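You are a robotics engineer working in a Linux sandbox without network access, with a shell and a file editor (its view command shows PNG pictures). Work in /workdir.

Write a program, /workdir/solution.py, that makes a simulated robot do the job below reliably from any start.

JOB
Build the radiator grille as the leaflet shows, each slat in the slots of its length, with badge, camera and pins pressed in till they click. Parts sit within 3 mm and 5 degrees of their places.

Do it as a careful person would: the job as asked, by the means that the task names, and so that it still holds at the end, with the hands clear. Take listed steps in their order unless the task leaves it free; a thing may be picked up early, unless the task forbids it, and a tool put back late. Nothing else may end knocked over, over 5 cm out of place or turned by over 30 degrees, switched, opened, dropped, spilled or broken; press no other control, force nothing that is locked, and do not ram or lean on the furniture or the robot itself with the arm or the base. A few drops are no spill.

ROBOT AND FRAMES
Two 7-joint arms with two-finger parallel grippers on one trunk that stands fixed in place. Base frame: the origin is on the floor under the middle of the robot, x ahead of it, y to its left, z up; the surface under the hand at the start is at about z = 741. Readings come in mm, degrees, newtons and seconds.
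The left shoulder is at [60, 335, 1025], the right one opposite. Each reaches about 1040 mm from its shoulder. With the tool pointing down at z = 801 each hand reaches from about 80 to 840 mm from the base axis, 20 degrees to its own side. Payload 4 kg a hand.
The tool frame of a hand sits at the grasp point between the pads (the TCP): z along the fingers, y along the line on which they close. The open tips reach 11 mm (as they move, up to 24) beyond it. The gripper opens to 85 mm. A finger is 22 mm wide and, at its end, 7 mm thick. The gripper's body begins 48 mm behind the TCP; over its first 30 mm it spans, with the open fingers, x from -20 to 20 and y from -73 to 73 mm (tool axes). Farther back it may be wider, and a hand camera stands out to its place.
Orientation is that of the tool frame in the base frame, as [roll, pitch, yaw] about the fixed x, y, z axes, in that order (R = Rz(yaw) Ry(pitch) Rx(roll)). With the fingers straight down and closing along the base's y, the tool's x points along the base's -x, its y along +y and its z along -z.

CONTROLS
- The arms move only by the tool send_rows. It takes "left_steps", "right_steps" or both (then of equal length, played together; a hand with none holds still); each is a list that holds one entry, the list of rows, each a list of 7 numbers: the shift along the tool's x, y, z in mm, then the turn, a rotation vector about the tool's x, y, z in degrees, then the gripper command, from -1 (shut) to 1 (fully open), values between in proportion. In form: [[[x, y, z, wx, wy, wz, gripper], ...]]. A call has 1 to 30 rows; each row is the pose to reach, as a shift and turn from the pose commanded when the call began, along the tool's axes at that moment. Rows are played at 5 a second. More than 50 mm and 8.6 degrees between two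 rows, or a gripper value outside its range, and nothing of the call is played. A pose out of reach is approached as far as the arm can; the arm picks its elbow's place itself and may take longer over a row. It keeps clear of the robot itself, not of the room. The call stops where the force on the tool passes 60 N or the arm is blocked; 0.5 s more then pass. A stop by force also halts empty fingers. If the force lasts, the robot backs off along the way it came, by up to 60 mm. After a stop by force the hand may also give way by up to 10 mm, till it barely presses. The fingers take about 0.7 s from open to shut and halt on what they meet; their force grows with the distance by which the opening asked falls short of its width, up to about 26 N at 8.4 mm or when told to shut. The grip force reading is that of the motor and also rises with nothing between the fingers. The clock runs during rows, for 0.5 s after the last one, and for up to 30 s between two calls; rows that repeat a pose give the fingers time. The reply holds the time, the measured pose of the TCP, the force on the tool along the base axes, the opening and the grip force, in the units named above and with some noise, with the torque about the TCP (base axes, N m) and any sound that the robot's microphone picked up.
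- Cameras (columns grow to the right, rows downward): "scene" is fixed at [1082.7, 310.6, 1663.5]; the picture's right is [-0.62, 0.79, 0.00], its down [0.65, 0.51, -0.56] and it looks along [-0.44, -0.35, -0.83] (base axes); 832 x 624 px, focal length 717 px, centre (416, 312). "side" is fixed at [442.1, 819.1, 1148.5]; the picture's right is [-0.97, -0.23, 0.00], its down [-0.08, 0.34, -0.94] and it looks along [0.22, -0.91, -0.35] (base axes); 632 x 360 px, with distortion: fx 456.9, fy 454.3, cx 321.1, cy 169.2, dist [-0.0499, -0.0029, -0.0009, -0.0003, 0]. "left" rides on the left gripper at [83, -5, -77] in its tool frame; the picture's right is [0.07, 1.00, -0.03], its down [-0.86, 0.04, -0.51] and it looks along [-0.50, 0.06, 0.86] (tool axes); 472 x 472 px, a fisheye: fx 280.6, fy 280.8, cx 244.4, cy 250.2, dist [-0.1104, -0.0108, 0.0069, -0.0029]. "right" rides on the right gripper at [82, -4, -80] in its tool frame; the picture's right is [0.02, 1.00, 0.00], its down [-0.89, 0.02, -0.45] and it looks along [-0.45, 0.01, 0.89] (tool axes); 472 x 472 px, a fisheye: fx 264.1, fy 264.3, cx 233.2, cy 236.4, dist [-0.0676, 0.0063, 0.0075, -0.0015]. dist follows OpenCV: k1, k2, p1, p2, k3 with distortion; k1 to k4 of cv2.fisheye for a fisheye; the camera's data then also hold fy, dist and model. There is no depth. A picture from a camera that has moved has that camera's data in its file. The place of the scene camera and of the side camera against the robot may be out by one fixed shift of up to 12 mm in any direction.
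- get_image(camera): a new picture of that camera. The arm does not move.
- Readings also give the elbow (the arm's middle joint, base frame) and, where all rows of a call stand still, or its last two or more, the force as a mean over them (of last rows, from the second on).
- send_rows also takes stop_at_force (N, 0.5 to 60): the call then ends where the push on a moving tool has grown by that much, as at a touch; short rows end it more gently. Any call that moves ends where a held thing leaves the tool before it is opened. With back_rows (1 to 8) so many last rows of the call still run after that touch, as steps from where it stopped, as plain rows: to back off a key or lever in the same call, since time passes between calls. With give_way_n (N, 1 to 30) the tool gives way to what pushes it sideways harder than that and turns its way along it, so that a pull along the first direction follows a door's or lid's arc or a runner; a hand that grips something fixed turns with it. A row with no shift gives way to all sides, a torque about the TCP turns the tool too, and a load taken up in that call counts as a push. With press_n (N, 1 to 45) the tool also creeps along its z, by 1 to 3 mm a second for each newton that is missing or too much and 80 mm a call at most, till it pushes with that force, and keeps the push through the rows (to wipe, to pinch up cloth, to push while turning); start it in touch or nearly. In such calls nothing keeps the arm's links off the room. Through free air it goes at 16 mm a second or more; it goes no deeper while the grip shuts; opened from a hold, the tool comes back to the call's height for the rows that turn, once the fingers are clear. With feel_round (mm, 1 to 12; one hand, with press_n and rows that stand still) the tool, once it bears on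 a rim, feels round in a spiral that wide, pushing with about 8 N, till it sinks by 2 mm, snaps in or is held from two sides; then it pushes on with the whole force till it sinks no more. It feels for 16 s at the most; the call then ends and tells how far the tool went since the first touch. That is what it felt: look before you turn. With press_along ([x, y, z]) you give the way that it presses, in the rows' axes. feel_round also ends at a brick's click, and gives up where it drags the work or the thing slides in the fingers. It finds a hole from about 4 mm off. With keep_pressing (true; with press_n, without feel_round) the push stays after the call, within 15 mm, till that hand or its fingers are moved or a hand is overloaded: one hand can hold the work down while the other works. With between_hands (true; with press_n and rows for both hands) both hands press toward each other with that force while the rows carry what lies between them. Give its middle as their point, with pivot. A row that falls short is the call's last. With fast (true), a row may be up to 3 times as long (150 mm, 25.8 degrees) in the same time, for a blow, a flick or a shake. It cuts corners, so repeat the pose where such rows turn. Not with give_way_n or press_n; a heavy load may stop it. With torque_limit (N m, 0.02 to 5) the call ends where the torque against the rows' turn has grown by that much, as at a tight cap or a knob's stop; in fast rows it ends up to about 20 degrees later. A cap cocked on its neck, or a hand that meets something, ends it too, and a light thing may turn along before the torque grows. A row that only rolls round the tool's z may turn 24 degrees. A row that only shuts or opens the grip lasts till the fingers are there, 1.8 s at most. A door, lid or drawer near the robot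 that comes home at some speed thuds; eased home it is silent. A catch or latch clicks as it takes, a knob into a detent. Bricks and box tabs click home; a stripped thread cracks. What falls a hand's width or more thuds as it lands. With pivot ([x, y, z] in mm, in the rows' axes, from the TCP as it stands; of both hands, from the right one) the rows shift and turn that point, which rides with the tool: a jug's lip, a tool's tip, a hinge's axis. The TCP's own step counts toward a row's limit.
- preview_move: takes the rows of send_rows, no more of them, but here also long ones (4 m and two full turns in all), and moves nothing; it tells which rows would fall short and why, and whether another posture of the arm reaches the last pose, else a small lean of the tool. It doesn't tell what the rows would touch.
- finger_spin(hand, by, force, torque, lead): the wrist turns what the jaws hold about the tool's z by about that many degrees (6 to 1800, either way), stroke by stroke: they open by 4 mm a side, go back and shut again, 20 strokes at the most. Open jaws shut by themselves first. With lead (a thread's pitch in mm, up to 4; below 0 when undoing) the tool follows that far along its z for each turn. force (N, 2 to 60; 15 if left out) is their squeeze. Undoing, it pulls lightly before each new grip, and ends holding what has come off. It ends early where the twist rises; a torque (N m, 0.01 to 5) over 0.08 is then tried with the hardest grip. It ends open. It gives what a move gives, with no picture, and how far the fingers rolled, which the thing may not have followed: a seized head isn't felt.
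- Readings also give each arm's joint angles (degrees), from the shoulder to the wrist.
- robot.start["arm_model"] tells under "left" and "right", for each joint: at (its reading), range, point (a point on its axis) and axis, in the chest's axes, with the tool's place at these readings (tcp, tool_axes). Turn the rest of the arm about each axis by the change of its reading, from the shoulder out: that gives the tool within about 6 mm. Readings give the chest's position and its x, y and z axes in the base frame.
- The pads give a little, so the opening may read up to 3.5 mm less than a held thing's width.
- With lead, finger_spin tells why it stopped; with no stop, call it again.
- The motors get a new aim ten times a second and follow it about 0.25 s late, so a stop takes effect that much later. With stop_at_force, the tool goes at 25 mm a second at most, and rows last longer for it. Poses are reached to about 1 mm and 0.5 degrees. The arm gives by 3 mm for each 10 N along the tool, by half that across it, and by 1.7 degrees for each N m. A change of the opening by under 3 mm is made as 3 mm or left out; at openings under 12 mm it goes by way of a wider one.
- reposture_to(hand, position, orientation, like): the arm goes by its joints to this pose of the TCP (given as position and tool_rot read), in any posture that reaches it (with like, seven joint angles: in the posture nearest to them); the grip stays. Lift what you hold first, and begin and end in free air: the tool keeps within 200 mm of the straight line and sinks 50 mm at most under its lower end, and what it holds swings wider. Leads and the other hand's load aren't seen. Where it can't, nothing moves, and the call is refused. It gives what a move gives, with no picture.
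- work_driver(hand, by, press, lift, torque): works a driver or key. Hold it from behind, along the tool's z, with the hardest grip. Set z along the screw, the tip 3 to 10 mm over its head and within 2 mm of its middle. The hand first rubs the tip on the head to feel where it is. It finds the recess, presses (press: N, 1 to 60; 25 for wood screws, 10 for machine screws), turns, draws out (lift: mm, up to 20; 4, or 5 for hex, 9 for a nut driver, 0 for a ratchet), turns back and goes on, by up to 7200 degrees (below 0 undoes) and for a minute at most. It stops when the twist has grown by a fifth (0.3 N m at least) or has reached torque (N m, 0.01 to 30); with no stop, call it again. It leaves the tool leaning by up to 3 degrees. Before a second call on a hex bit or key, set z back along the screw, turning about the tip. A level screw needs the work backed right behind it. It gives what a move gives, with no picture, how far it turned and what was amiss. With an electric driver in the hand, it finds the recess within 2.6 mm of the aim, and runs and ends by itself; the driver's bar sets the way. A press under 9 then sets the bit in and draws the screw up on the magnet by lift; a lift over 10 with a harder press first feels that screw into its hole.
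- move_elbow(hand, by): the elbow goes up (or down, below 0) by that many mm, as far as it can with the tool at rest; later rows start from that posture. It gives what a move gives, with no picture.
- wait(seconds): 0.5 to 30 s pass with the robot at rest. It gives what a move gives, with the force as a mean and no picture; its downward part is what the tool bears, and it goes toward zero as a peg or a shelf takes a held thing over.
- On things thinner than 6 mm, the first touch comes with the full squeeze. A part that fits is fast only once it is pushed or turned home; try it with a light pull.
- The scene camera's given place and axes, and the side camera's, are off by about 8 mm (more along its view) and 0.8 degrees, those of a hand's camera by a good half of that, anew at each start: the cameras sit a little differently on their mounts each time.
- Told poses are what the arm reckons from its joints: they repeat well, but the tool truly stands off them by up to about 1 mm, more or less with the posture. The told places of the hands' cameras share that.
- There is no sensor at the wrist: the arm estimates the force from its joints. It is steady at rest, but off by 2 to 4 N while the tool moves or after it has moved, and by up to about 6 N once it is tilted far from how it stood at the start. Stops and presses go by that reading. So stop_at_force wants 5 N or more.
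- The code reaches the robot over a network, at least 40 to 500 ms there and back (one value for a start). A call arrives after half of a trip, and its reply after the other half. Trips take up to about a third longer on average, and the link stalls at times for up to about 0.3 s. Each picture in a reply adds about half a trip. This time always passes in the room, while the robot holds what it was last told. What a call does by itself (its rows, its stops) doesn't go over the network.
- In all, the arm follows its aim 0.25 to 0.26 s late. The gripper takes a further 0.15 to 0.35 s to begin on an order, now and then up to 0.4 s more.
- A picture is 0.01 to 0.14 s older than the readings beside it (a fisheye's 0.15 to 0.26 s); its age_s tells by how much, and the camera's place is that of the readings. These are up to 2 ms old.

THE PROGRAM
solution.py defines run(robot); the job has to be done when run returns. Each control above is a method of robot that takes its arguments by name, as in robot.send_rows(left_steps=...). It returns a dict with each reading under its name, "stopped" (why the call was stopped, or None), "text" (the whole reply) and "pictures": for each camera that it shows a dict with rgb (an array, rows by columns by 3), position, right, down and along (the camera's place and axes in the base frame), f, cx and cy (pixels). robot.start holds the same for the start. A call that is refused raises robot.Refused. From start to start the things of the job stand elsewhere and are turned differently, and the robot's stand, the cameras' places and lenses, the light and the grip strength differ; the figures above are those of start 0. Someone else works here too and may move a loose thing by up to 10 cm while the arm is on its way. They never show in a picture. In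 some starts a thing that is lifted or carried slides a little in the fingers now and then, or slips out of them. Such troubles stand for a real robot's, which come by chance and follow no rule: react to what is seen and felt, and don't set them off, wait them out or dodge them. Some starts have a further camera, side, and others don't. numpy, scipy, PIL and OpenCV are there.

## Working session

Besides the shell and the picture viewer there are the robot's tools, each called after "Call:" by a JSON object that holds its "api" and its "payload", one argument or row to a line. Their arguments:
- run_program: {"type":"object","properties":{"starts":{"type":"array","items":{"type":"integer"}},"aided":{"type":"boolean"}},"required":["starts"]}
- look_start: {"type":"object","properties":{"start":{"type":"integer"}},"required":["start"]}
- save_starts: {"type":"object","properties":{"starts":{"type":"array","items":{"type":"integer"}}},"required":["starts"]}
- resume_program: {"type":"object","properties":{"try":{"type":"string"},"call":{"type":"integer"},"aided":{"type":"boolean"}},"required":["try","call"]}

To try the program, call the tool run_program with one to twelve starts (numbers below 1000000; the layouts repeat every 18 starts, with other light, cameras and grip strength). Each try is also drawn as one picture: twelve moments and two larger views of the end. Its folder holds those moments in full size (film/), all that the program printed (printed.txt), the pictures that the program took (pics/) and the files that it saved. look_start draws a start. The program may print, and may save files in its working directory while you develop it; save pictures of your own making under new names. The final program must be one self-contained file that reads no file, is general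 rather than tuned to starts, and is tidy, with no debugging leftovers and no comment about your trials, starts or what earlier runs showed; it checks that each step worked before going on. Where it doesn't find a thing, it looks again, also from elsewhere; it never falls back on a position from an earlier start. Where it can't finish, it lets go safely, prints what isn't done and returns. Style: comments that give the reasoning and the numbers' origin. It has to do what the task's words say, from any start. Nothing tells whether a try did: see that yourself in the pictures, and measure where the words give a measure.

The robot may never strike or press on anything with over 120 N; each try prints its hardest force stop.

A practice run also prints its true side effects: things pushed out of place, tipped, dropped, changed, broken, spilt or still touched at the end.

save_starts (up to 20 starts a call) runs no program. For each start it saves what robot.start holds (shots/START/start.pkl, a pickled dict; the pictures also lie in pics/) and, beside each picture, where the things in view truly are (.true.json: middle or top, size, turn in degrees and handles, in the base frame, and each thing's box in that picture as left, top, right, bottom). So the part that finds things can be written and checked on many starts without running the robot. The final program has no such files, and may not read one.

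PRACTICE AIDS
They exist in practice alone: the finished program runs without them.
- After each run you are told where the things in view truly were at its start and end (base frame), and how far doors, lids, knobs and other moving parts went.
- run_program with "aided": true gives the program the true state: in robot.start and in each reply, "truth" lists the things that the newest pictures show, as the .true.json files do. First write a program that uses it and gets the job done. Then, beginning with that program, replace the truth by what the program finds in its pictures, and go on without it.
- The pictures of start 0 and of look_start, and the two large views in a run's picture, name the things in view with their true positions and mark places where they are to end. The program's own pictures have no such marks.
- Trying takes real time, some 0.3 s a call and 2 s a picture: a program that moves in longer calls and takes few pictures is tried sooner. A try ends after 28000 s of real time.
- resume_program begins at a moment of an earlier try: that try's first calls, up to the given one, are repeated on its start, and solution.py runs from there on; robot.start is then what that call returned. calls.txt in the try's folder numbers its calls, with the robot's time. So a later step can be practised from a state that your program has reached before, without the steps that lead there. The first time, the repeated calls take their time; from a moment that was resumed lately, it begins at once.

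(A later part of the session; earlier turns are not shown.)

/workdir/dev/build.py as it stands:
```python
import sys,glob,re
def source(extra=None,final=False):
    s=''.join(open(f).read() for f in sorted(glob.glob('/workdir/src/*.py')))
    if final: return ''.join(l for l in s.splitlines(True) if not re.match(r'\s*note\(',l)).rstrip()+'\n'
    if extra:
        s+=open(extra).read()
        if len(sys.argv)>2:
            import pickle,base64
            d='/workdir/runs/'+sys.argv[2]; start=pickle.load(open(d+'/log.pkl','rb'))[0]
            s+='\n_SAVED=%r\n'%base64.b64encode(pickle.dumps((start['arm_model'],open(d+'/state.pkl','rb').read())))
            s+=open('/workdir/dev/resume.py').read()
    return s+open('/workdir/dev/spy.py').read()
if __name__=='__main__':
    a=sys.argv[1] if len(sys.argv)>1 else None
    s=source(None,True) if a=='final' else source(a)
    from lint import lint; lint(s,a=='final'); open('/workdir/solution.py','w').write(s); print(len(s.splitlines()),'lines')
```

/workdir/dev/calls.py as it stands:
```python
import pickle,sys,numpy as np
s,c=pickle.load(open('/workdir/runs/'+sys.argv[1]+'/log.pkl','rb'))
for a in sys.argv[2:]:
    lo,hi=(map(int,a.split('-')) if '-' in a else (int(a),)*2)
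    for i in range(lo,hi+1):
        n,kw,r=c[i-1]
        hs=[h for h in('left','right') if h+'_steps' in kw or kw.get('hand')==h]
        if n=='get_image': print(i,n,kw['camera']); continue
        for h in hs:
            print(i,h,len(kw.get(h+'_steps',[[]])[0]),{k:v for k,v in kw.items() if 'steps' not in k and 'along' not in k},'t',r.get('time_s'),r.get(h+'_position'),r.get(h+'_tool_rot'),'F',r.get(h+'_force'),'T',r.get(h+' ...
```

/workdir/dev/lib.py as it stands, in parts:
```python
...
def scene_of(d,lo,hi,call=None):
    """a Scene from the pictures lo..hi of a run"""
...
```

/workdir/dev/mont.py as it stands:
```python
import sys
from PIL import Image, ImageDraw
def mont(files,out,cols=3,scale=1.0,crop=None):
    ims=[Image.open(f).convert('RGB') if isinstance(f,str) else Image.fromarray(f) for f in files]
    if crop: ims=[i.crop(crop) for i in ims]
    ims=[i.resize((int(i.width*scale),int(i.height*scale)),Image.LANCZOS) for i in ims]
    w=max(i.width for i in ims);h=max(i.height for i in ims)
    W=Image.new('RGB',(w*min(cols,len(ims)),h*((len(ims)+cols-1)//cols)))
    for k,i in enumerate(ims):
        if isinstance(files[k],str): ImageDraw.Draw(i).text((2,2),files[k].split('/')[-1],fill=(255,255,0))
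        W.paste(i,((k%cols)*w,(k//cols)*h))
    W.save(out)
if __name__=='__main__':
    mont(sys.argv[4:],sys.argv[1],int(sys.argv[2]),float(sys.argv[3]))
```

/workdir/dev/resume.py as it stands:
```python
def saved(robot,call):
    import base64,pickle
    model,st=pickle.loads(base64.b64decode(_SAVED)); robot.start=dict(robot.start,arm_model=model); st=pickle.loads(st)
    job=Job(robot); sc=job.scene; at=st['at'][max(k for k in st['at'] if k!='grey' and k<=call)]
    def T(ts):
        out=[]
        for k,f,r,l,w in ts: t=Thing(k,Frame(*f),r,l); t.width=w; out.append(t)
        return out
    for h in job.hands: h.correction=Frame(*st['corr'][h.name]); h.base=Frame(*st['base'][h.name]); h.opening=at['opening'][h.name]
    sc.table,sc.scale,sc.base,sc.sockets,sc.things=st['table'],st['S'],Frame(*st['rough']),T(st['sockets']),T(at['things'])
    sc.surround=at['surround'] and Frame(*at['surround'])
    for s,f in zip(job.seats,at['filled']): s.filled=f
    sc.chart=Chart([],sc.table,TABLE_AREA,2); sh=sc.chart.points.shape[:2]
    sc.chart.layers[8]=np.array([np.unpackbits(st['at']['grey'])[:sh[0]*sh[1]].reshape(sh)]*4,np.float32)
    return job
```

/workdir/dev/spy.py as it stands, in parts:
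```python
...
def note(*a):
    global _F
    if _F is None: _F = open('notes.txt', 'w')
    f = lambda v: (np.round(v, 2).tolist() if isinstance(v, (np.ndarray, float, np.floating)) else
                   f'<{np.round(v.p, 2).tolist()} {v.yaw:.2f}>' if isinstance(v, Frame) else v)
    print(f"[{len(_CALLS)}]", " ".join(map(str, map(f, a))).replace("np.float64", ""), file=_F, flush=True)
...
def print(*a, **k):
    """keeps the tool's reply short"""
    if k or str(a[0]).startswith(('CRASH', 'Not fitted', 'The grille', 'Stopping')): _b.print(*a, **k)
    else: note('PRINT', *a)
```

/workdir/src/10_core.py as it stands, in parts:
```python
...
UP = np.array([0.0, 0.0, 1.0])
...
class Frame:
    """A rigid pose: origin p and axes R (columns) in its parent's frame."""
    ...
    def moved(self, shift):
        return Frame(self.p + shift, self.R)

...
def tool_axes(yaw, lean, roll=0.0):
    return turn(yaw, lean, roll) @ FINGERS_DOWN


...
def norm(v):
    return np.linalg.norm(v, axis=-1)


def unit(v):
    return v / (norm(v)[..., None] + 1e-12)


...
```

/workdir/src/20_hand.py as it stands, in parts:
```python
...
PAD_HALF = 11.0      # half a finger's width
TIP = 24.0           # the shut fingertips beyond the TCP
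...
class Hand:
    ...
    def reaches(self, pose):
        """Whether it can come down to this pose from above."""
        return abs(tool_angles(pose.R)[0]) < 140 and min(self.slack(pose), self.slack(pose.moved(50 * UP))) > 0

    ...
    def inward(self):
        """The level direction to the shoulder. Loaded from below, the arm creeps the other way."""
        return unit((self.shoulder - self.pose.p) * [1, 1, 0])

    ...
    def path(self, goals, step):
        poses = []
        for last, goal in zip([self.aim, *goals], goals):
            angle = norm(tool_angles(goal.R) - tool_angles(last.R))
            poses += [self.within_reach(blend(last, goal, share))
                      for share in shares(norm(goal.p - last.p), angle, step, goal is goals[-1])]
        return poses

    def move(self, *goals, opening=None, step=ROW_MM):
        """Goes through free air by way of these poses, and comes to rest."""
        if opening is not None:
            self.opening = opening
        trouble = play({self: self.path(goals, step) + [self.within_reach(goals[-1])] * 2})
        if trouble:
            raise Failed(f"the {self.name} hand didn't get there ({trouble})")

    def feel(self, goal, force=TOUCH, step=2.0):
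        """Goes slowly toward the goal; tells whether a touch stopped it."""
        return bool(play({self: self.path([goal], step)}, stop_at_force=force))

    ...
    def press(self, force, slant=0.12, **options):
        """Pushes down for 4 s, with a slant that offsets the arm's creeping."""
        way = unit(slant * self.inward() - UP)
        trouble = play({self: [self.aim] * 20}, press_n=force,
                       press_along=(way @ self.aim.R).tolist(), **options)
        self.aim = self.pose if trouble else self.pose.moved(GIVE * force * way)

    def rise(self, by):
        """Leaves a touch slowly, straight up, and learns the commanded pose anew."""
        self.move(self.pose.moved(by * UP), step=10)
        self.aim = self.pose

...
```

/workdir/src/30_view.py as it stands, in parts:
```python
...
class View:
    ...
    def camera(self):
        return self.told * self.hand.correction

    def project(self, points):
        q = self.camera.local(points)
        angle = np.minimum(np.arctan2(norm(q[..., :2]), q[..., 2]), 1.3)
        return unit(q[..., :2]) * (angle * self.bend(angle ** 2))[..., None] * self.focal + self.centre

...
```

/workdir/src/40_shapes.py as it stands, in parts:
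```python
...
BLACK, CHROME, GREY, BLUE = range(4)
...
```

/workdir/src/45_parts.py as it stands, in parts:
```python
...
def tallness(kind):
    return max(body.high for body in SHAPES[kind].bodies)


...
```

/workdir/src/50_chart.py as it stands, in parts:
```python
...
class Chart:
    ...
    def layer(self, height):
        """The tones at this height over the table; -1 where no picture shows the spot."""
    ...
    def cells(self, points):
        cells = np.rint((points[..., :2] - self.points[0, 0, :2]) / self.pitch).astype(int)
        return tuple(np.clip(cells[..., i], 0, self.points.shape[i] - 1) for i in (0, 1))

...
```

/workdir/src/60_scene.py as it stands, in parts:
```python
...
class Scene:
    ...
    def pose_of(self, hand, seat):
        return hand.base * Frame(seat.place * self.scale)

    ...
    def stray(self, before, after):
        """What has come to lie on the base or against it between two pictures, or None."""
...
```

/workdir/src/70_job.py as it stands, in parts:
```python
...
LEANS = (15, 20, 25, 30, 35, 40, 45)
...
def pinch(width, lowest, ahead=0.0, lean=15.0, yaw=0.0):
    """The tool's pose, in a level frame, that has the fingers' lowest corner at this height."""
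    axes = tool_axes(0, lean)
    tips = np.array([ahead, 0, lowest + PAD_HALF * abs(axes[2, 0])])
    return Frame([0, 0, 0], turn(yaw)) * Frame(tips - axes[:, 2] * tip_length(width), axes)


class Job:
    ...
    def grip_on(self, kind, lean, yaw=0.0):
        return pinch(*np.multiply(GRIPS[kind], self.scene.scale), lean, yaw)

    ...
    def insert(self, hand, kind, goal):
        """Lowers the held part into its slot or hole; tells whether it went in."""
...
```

View /workdir/v/a.png

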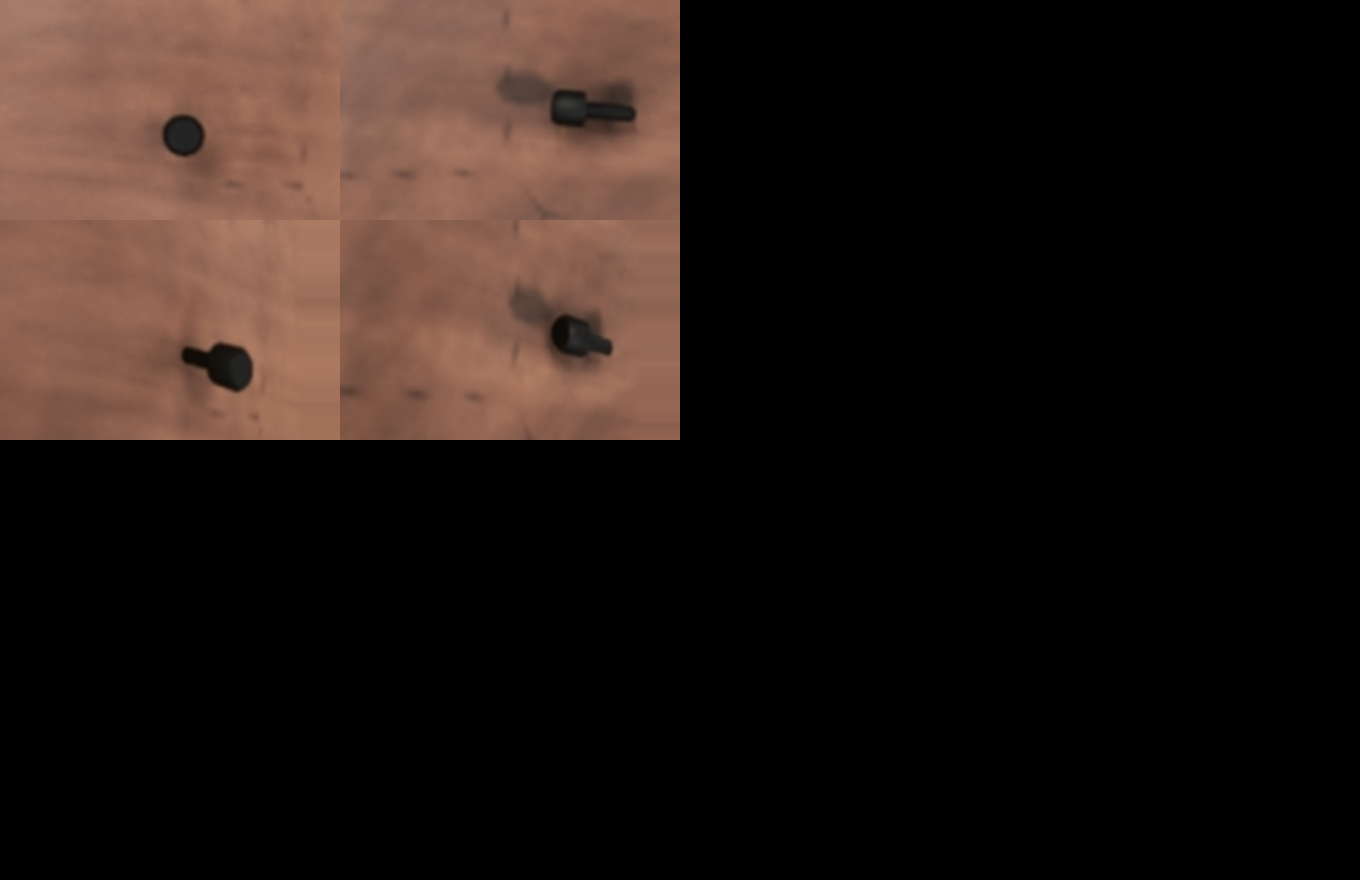

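```bash
cd /workdir
cat > dev/stats.py <<'E'
import re,sys,glob,numpy as np,collections
np.set_printoptions(suppress=True,precision=2,linewidth=160)
D=collections.defaultdict(list); N=lambda s:[float(x) for x in re.findall(r'-?\d+\.?\d*',s)]
for d in sorted(x for a in sys.argv[1:] for x in glob.glob('runs/'+a)):
    for l in open(d+'/notes.txt'):
        w=l.split(); 
        if len(w)<3 or l[0]!='[': continue
        n=N(l)[1:]; k='slat' if 'slat' in l[:36] else w[2]
        if w[1]=='HOLD':
            if len(n)>=20 and np.hypot(n[11]-n[14],n[12]-n[15])<25 and (max(abs(n[11]-n[14]),abs(n[13]-n[19]))>1.7 or n[18]>2) or n[10]>n[4]+.12: print(d[5:],l.strip()[:190])
            D['HOLD'].append(n[:2]+[n[4]])
        if w[1] in('SIGHT','SEATED?'): n=n[1:] if w[1]=='SIGHT' else n; D[w[1]+' '+k].append(n[:2]+n[3:5])
        if w[1]=='fit': D['fit'].append([max(n)])
        if w[1]=='grip': D['grip'].append([n[0]-n[1]])
        if w[1]=='PRESS': D['PRESS'].append(n[:4])
        if w[1]=='PROBE': D['PROBE '+k].append(n[:1])
        if w[1]=='LAID': D['LAID'].append([n[2],n[5]])
for k,v in sorted(D.items()): v=np.array(v); print(k,len(v),'min',v.min(0),'mean',v.mean(0),'max',v.max(0))
E
python dev/stats.py '019*' 015_start3; python dev/calls.py 019_start1 436-439; grep -E "^\[(16[5-9]|17[0-5])\]" runs/019_start0/notes.txt | cut -c1-200
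```

```text
015_start3 [372] HOLD <[0.12, -0.1, -0.02] 0.00> 0.75 <[0.32, -0.14, 0.14] 0.00> -1.52 0.89 [618.06, -158.37, 781.85] ('long slat', [702.0, -147.0, 760.0], -93.0, 0, 749.0)
019_start0 [166] HOLD <[0.03, 0.39, -0.01] 0.06> 0.9 <[-0.52, 0.23, -1.28] 0.01> -6.0 0.86 [594.9, -35.14, 784.47] ('medium slat', [596.0, -36.0, 794.0], 84.0, 1, 782.0)
019_start1 [225] HOLD <[-0.07, -0.3, -0.01] -0.09> 0.62 <[-1.42, -0.33, -1.33] -0.10> -2.09 0.91 [597.33, -97.36, 793.77] ('medium slat', [596.0, -97.0, 806.0], 95.0, 1, 793.0)
019_start2 [193] HOLD <[-0.01, -0.5, -0.01] -0.07> 0.65 <[-1.28, -0.51, -0.19] -0.06> 0.2 0.92 [597.59, 30.35, 792.06] ('medium slat', [596.0, 31.0, 803.0], 91.0, 0, 792.0)
019_start2 [246] HOLD <[-0.03, -0.28, -0.0] -0.03> 0.57 <[1.96, -0.23, 0.12] 0.00> 6.18 0.74 [613.44, -175.64, 791.56] ('short slat', [613.0, -175.0, 803.0], 91.0, 0, 792.0)
019_start2 [363] HOLD <[-0.11, -0.29, 0.02] 0.00> 0.6 <[-1.21, -0.39, 0.38] -0.00> -0.96 0.89 [615.52, -141.67, 798.31] ('long slat', [700.0, -125.0, 776.0], -89.0, 0, 764.0)
019_start2 [385] HOLD <[-0.09, -0.05, 0.01] 0.00> 0.67 <[-0.73, -0.12, 0.5] -0.00> -1.4 0.8 [631.18, 69.1, 798.41] ('push pin', [651.0, 22.0, 781.0], -89.0, 0, 767.0)
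019_start6 [340] HOLD <[0.13, -0.14, -0.02] 0.00> 0.64 <[0.59, -0.23, -0.1] -0.00> -1.66 0.85 [582.07, -208.81, 802.06] ('long slat', [678.0, -201.0, 777.0], -97.0, 0, 763.0)
HOLD 102 min [-0.16 -0.5   0.31] mean [ 0.   -0.12  0.78] max [0.45 0.39 0.94]
LAID 6 min [ 0.2 -0.2] mean [0.62 0.58] max [1.2 1.3]
PRESS 35 min [ -0.7   -0.79  -1.48 -31.16] mean [ 2.78  1.64  0.32 -0.74] max [ 6.73 18.79  5.6   5.05]
SEATED? centre 6 min [-0.95 -0.47 -0.28  0.72] mean [-0.54  0.05  0.06  0.85] max [0.09 0.3  0.43 0.92]
SEATED? slat 60 min [-1.11 -1.35 -2.27  0.43] mean [-0.15 -0.17 -0.01  0.82] max [0.53 0.56 1.17 0.96]
SEATED? surround 12 min [-0.26 -1.17 -0.38  0.66] mean [ 0.18 -0.02 -0.08  0.7 ] max [0.64 0.6  0.34 0.78]
SIGHT badge 3 min [-0.21 -0.84 -0.04  0.73] mean [-0.06 -0.17 -0.01  0.75] max [0.05 0.18 0.01 0.8 ]
SIGHT camera 5 min [-1.09 -0.86 -0.    0.54] mean [-0.84 -0.07  0.04  0.63] max [-0.51  0.4   0.07  0.67]
SIGHT centre 6 min [-0.1  -0.2  -0.04  0.78] mean [ 0.03  0.02 -0.01  0.87] max [0.25 0.23 0.01 0.93]
SIGHT pin 29 min [-0.82 -1.26 -0.27  0.65] mean [-0.12 -0.31  0.04  0.77] max [0.56 1.06 0.39 0.86]
SIGHT slat 71 min [-0.4  -1.1  -0.18  0.67] mean [ 0.11  0.09 -0.01  0.83] max [0.66 0.79 0.16 0.93]
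fit 118 min [0.46] mean [9.97] max [64.]
grip 102 min [-0.42] mean [-0.11] max [0.37]
436 right 4 {} t 1082.5 [766.7, -123.7, 835.8] [179.8, -14.8, 5.0] F [1.1, 0.6, 0.4] T [0.01, 0.2, 0.09] gap 0.0 
437 right 9 {'stop_at_force': 10.0} t 1085.4 [767.7, -123.5, 827.9] [179.9, -15.2, 5.0] F [1.2, 0.9, 2.3] T [-0.06, 0.27, -0.04] gap 0.0 stopped in row 9 (right hand): the force
438 right 20 {'press_n': 45} t 1087.9 [769.3, -123.1, 822.5] [-179.8, -17.5, 4.9] F [0.1, 0.2, 3.0] T [0.04, 0.26, -0.04] gap 0.0 stopped in row 8 (right hand): the force
439 right 6 {} t 1090.0 [769.4, -122.9, 857.3] [-179.8, -17.6, 4.9] F [0.4, 1.9, -0.6] T [-0.14, 0.18, -0.26] gap 0.0 
[166] HOLD <[0.03, 0.39, -0.01] 0.06> 0.9 <[-0.52, 0.23, -1.28] 0.01> -6.0 0.86 [594.9, -35.14, 784.47] ('medium slat', [596.0, -36.0, 794.0], 84.0, 1, 782.0)
[169] INSERT [0.64, 0.15, 3.24]
[170]   reply stopped in row 20 (right hand): it sank and bears again, or is held from two sides {'the right tool went since the first touch': [-1.3, -1.2, -0.2]}
[170] FELT [-0.86, -0.95, 3.04]
[174] SEATED? medium slat <[-0.06, -0.84, 0.0] 0.19> 0.81 ('medium slat', [699.0, -47.0, 768.0], 84.0, 0, 756.0)
[174] CHECKPOINT 6
```

```bash
cd /workdir && for s in 0 1 2 6 11; do echo "== $s"; grep -E "PRESS|PUSHED|snap" runs/019_start$s/notes.txt | sed -E "s/\] +reply.*snap.*/] snap/; s/PUSHED \[[^,]*,[^,]*, /PU /; s/\] \[[^]]*\]$/]/" | tr '\n' ' '; echo; done
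```

```text
== 0
[299] PU 7.66] [305] snap [305] PRESS 5.97 [0.77, -0.36, -0.03] [320] PU 4.15] [326] snap [326] PRESS 2.27 [0.66, 0.48, -0.23] [341] PU 7.15] [347] snap [347] PRESS 5.47 [0.38, -0.42, -0.13] [363] PU 7.73] [369] snap [369] PRESS 6.27 [1.59, 1.0, 0.97] [384] PU 5.55] [390] snap [390] PRESS 3.67 [1.02, 0.31, 0.37] [406] snap [406] PU -0.48] [412] PRESS -0.03 [1.46, -0.61, 0.17] [427] PU 0.39] [433] snap [433] PRESS 1.7 [0.39, -0.57, 0.5] 
== 1
[337] PU 6.23] [343] PRESS 5.55 [7.22, 2.08, 0.95] [348] snap [348] PRESS 6.45 [0.22, 0.08, 0.15] [363] PU 5.05] [369] snap [369] PRESS 4.85 [0.96, 1.36, -0.95] [384] PU 6.14] [390] snap [390] PRESS 5.55 [2.59, 1.17, -0.65] [406] PU 1.66] [412] snap [412] PRESS 5.74 [18.79, 5.6, -31.16] [427] PU 6.25] [433] PRESS 5.55 [4.22, 1.52, 5.05] [438] snap [438] PRESS 5.55 [2.12, 0.52, 0.15] [454] snap [454] PU -0.36] [460] PRESS 0.23 [1.81, -0.9, -0.37] [475] snap [475] PU -0.3] [481] PRESS 0.62 [1.43, -1.48, 0.12] 
== 2
[325] snap [325] PU 0.92] [331] PRESS -0.7 [0.08, -0.18, -0.5] [346] snap [346] PU 0.89] [352] PRESS -0.7 [-0.1, 0.2, -1.0] [367] snap [367] PU 1.4] [373] PRESS -0.4 [0.62, -0.3, -1.2] [389] snap [389] PU 1.71] [395] PRESS -0.4 [1.21, 0.03, -0.4] [410] snap [410] PU 0.9] [416] PRESS -0.6 [-0.05, -0.09, -1.1] 
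== 6
[302] snap [302] PU 1.97] [308] PRESS 0.32 [-0.08, -0.03, -0.38] [323] snap [323] PU 1.99] [329] PRESS 0.12 [0.82, 0.3, -0.48] [344] snap [344] PU 2.07] [350] PRESS 0.62 [0.19, -0.06, -0.38] [366] snap [366] PU 1.59] [372] PRESS 0.22 [0.8, 0.1, 0.22] [387] snap [387] PU 1.88] [393] PRESS 0.42 [0.92, 0.05, -0.18] [409] snap [409] PU -0.36] [415] PRESS 0.15 [1.03, -0.65, 0.35] 
== 11
[349] snap [349] PU 2.11] [355] PRESS 0.37 [1.05, 0.16, 0.57] [370] PU 7.21] [376] snap [376] PRESS 6.07 [-0.79, 0.81, 0.57] [391] snap [391] PU 2.54] [397] PRESS 0.77 [0.78, -0.06, -0.43] [413] snap [413] PU 1.92] [419] PRESS 0.47 [0.05, -0.38, 0.57] [434] PU 7.11] [440] snap [440] PRESS 5.67 [0.31, 0.0, -0.03] 
```

```bash
cd /workdir && cat > dev/e5.py <<'E'
def run(robot):
    job=saved(robot,429); sc=job.scene; hand=job.hands[1]
    pins=[s for s in job.seats if s.kind=='pin']
    def go(seat):
        target=sc.pose_of(hand,seat); crown=target([0,0,tallness('pin')*sc.scale])
        lean=next(l for l in LEANS if hand.reaches(target*job.grip_on('pin',l))); axes=tool_axes(target.yaw,lean)
        home=Frame(crown-axes@[1-PAD_HALF,0,TIP],axes)
        hand.move(home.moved(30*UP),opening=0); hand.move(home.moved(12*UP),step=10); hand.feel(home.moved(-4*UP)); return home,lean
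    f=lambda home:'%s F%s'%((hand.pose.p-home.p).round(1).tolist(),hand.force.round().astype(int).tolist())
    for seat in (pins[0],pins[2],pins[3]):
        for slant in (.12,.2,.3):
            home,lean=go(seat); o=[]
            for F in (25,45): hand.press(F,slant,keep_pressing=True); o.append(f(home))
            note(seat.place[:2],lean,slant,*o); hand.rise(35)
        home,lean=go(seat); way=unit(.2*hand.inward()-UP)
        hand.feel(hand.aim.moved(60*way),52,step=2.5); note('rows',f(home)); hand.rise(35)
    home,lean=go(pins[4])
    for F in (22,30,36,41,45): hand.press(F,.2,keep_pressing=True); note(F,f(home))
    hand.rise(35)
E
python dev/build.py dev/e5.py 019_start1
```

```text
1697 lines
```

Call:
{"api": "resume_program", "payload": {
  "try": "019_start1",
  "call": 429,
  "aided": true
}}

```text
start 1: the program ran to its end; ended at 1315 s after 78 calls; force stops 0; side effects: none; picture: runs/022_start1/film.png
truly, at the start (base frame, mm): longest slat middle [467.0, 258.0, 759.0], turned 73.0 degrees; longest slat middle [499.0, 344.0, 759.0], turned 111.0 degrees; long slat middle [799.0, 353.0, 759.0], turned 142.0 degrees; long slat middle [614.0, 249.0, 759.0], turned 115.0 degrees; medium slat middle [629.0, -245.0, 759.0], turned 95.0 degrees; medium slat middle [515.0, -278.0, 759.0], turned 77.0 degrees; short slat middle [631.0, -286.0, 759.0], turned 82.0 degrees; short slat middle [665.0, -454.0, 759.0], turned 70.0 degrees; shortest slat middle [537.0, -370.0, 759.0], turned -80.0 degrees; shortest slat middle [593.0, 465.0, 759.0], turned -119.0 degrees; centre bar middle [514.0, 411.0, 757.0], turned -97.0 degrees; grille surround middle [527.0, -11.0, 753.0], turned -95.0 degrees; ring badge middle [688.0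, 333.0, 763.0], turned -85.0 degrees; front camera middle [694.0, 272.0, 765.0], turned -85.0 degrees; push pin middle [738.0, -234.0, 768.0], turned -85.0 degrees; push pin middle [741.0, -269.0, 768.0], turned -85.0 degrees
truly, at the end (base frame, mm): longest slat middle [689.0, 54.0, 776.0], turned 95.0 degrees; longest slat middle [697.0, -33.0, 776.0], turned 95.0 degrees; long slat middle [704.0, -60.0, 776.0], turned 95.0 degrees; long slat middle [691.0, 82.0, 776.0], turned 95.0 degrees; medium slat middle [692.0, 109.0, 776.0], turned 95.0 degrees; medium slat middle [710.0, -87.0, 776.0], turned 95.0 degrees; short slat middle [695.0, 137.0, 776.0], turned 95.0 degrees; short slat middle [717.0, -114.0, 776.0], turned 95.0 degrees; shortest slat middle [726.0, -141.0, 776.0], turned -85.0 degrees; shortest slat middle [699.0, 165.0, 776.0], turned -85.0 degrees; centre bar middle [690.0, 10.0, 773.0], turned -85.0 degrees; grille surround middle [690.0, 10.0, 779.0], turned -85.0 degrees; ring badge middle [688.0, 333.0, 763.0], turned -85.0 degrees; front camera middle [694.0, 272.0, 765.0], turned -85.0 degrees; push pin middle [752.0, 16.0, 781.0], turned -84.0 degrees; push pin middle [640.0, 95.0, 781.0], turned -77.0 degrees
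```

```bash
cd /workdir && grep -v -E "row [0-9] .*: touch $" runs/022*/notes.txt | cut -c1-150 | sed 's/(right hand)//' | head -50
```

```text
[4]   reply  {'right_still pressing with': 25}
[5]   reply stopped in row 20 : the arm was blocked 
[5] [5.2, 0.0] 15 0.12 [1.7, 0.7, -0.4] F[-5, -2, 23] [3.2, 1.1, -0.1] F[-10, -6, 45]
[10]   reply  {'right_still pressing with': 25}
[11]   reply stopped in row 20 : the arm was blocked 
[11] [5.2, 0.0] 15 0.2 [0.8, -0.3, -0.7] F[-4, -1, 24] [0.9, -0.4, -0.1] F[-7, -3, 45]
[16]   reply  {'right_still pressing with': 25}
[17]   reply stopped in row 20 : the arm was blocked 
[17] [5.2, 0.0] 15 0.3 [0.1, 0.2, -0.6] F[0, 1, 23] [0.5, -0.0, 0.0] F[-1, 0, 45]
[22]   reply stopped in row 22 : touch 
[22] rows [0.7, 0.4, -0.2] F[0, 0, 4]
[27]   reply  {'right_still pressing with': 25}
[28]   reply  {'right_still pressing with': 45}
[28] [-90.6, -80.8] 15 0.12 [0.7, 0.6, -0.7] F[-5, 0, 24] [1.1, 0.8, -0.8] F[-11, -3, 45]
[33]   reply  {'right_still pressing with': 25}
[34]   reply  {'right_still pressing with': 45}
[34] [-90.6, -80.8] 15 0.2 [1.0, 0.2, -0.8] F[-4, -3, 25] [0.5, 0.1, -0.8] F[-8, -5, 46]
[39]   reply  {'right_still pressing with': 25}
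[40]   reply stopped in row 20 : the arm was blocked 
[40] [-90.6, -80.8] 15 0.3 [-0.1, 0.2, -0.8] F[-2, -1, 25] [0.4, 0.1, -0.2] F[-5, -2, 47]
[45]   reply stopped in row 18 : touch 
[45] rows [1.1, 0.9, 0.0] F[-1, 0, 3]
[50]   reply  {'right_still pressing with': 25}
[51]   reply stopped in row 20 : the arm was blocked 
[51] [5.2, 127.7] 30 0.12 [1.6, 0.7, -0.4] F[-3, -3, 23] [2.6, 2.5, 0.1] F[-8, -8, 44]
[56]   reply  {'right_still pressing with': 25}
[57]   reply stopped in row 20 : the arm was blocked 
[57] [5.2, 127.7] 30 0.2 [0.4, 0.5, -0.3] F[-3, -4, 24] [0.2, 0.8, 0.1] F[-7, -8, 46]
[62]   reply  {'right_still pressing with': 25}
[63]   reply stopped in row 20 : the arm was blocked 
[63] [5.2, 127.7] 30 0.3 [-0.6, 0.1, -0.6] F[0, -2, 23] [-0.6, 0.4, -0.1] F[-1, -4, 45]
[68]   reply stopped in row 24 : touch 
[68] rows [0.7, 1.0, -0.2] F[-2, 1, 4]
[73]   reply  {'right_still pressing with': 22}
[73] 22 [0.7, 0.6, 4.2] F[0, -1, 20]
[74]   reply  {'right_still pressing with': 30, 'heard': 'snap'}
[74] 30 [-1.0, 0.4, -0.6] F[-1, -1, 29]
[75]   reply  {'right_still pressing with': 36}
[75] 36 [-1.2, 0.3, -0.6] F[-3, -2, 37]
[76]   reply stopped in row 20 : the arm was blocked 
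[76] 41 [-0.8, 0.4, 0.0] F[-5, -2, 43]
[77]   reply stopped in row 20 : the arm was blocked 
[77] 45 [0.3, 0.4, 0.1] F[-7, -3, 39]
[78] cpu 0.42
```

```bash
cd /workdir
for s in 2 11; do grep -m1 stock runs/019_start$s/notes.txt | sed "s/ slat//g; s/\.0,/,/g; s/, 0,/,/g"; grep -B1 -E "looks diff|been moved" runs/019_start$s/notes.txt | grep "INSPECT.*slat" | cut -c1-140; done; grep -E "^\[20[01]\] INSP" runs/019_start11/notes.txt | cut -c1-200
```

```text
[70] stock [('shortest', 456, 181, 0.74), ('long', 497, -357, 0.8), ('centre bar', 514, 344, 0.98), ('medium', 523, -450, 0.82), (None, 528, -230, 0.0), (None, 574, 88, 0.0), ('short', 578, 206, 0.76), ('long', 600, 243, 0.75), (None, 567, -22, 0.0), ('longest', 609, 323, 0.76), ('medium', 653, -334, 0.86), ('short', 648, 388, 0.81), ('shortest', 667, -258, 0.81), ('shortest', 818, -485, 0.84), (None, 856, 153, 0.0)]
[109] INSPECT long slat <[496.75, -357.25, 749.61] 19.62> -> long slat (0, 0) <[497.0, -356.69, 749.61] 18.67> 0.800000011920929 ('long slat
[114] INSPECT medium slat <[652.75, -334.0, 749.61] -17.86> -> medium slat (0, 0) <[652.38, -334.41, 749.61] -18.58> 0.8299999833106995 ('me
[119] INSPECT long slat <[599.5, 242.75, 749.61] 6.64> -> long slat (0, 0) <[598.62, 241.92, 749.61] 6.80> 0.7300000190734863 ('long slat', 
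[124] INSPECT medium slat <[522.75, -450.0, 749.61] 21.65> -> medium slat (0, 0) <[522.31, -450.08, 749.61] 20.74> 0.8100000023841858 ('medi
[129] INSPECT shortest slat <[667.0, -258.5, 749.61] -6.30> -> longest slat (0, 0) <[685.14, -258.86, 749.61] -4.01> 0.8299999833106995 ('lo
[70] stock [('short', 522, -413, 0.81), ('longest', 542, -372, 0.8), ('shortest', 530, -318, 0.83), ('longest', 569, 172, 0.86), ('long', 568, 217, 0.82), ('short', 563, -452, 0.8), ('centre bar', 604, 356, 0.99), (None, 574, 26, 0.0), ('long', 773, 370, 0.7), ('medium', 778, -520, 0.86), ('shortest', 850, 265, 0.83)]
[181] INSPECT short slat <[522.0, -413.25, 748.58] -18.23> -> short slat (0, 0) <[521.76, -414.31, 748.58] -17.29> 0.7900000214576721 ('shor
[186] INSPECT shortest slat <[530.0, -317.5, 748.58] -4.17> -> shortest slat (0, 0) <[530.04, -316.62, 748.58] -4.41> 0.8199999928474426 ('s
[191] INSPECT short slat <[563.25, -452.0, 748.58] 31.61> -> short slat (0, 0) <[563.82, -452.49, 748.58] 31.17> 0.7699999809265137 ('short 
[196] INSPECT shortest slat <[850.0, 265.25, 748.58] 26.05> -> shortest slat (0, 0) <[850.04, 265.99, 748.58] 26.45> 0.8199999928474426 ('sh
```

```bash
cd /workdir && cat > /tmp/a.py <<'E'
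import sys; sys.path.insert(0,'dev')
from lib import *
ims=[]
for d,c in (('019_start11',(728,325)),('019_start2',(560,-60))):
    sc=scene_of(d,1,52); L=sc.chart.layer(8); r,k=sc.chart.cells(np.array([*c,0.])); w=np.s_[r-55:r+55,k-95:k+95]
    a=np.stack([L[GREY][w],L[BLACK][w],sc.chart.layer(24)[GREY][w]],-1)[::-1,::-1]
    v=min(sc.chart.views,key=lambda v:norm(v.camera.p[:2]-c)); u=v.project(np.array([*c,sc.table]))
    ims.append(np.hstack([cv2.resize(np.uint8(255*np.clip(a,0,1)),(570,330)),cv2.resize(cv2.getRectSubPix(v.rgb,(380,220),tuple(u)),(570,330))]))
Image.fromarray(np.vstack(ims)).save('v/a.png')
E
python /tmp/a.py
```

```text
(no output)
```

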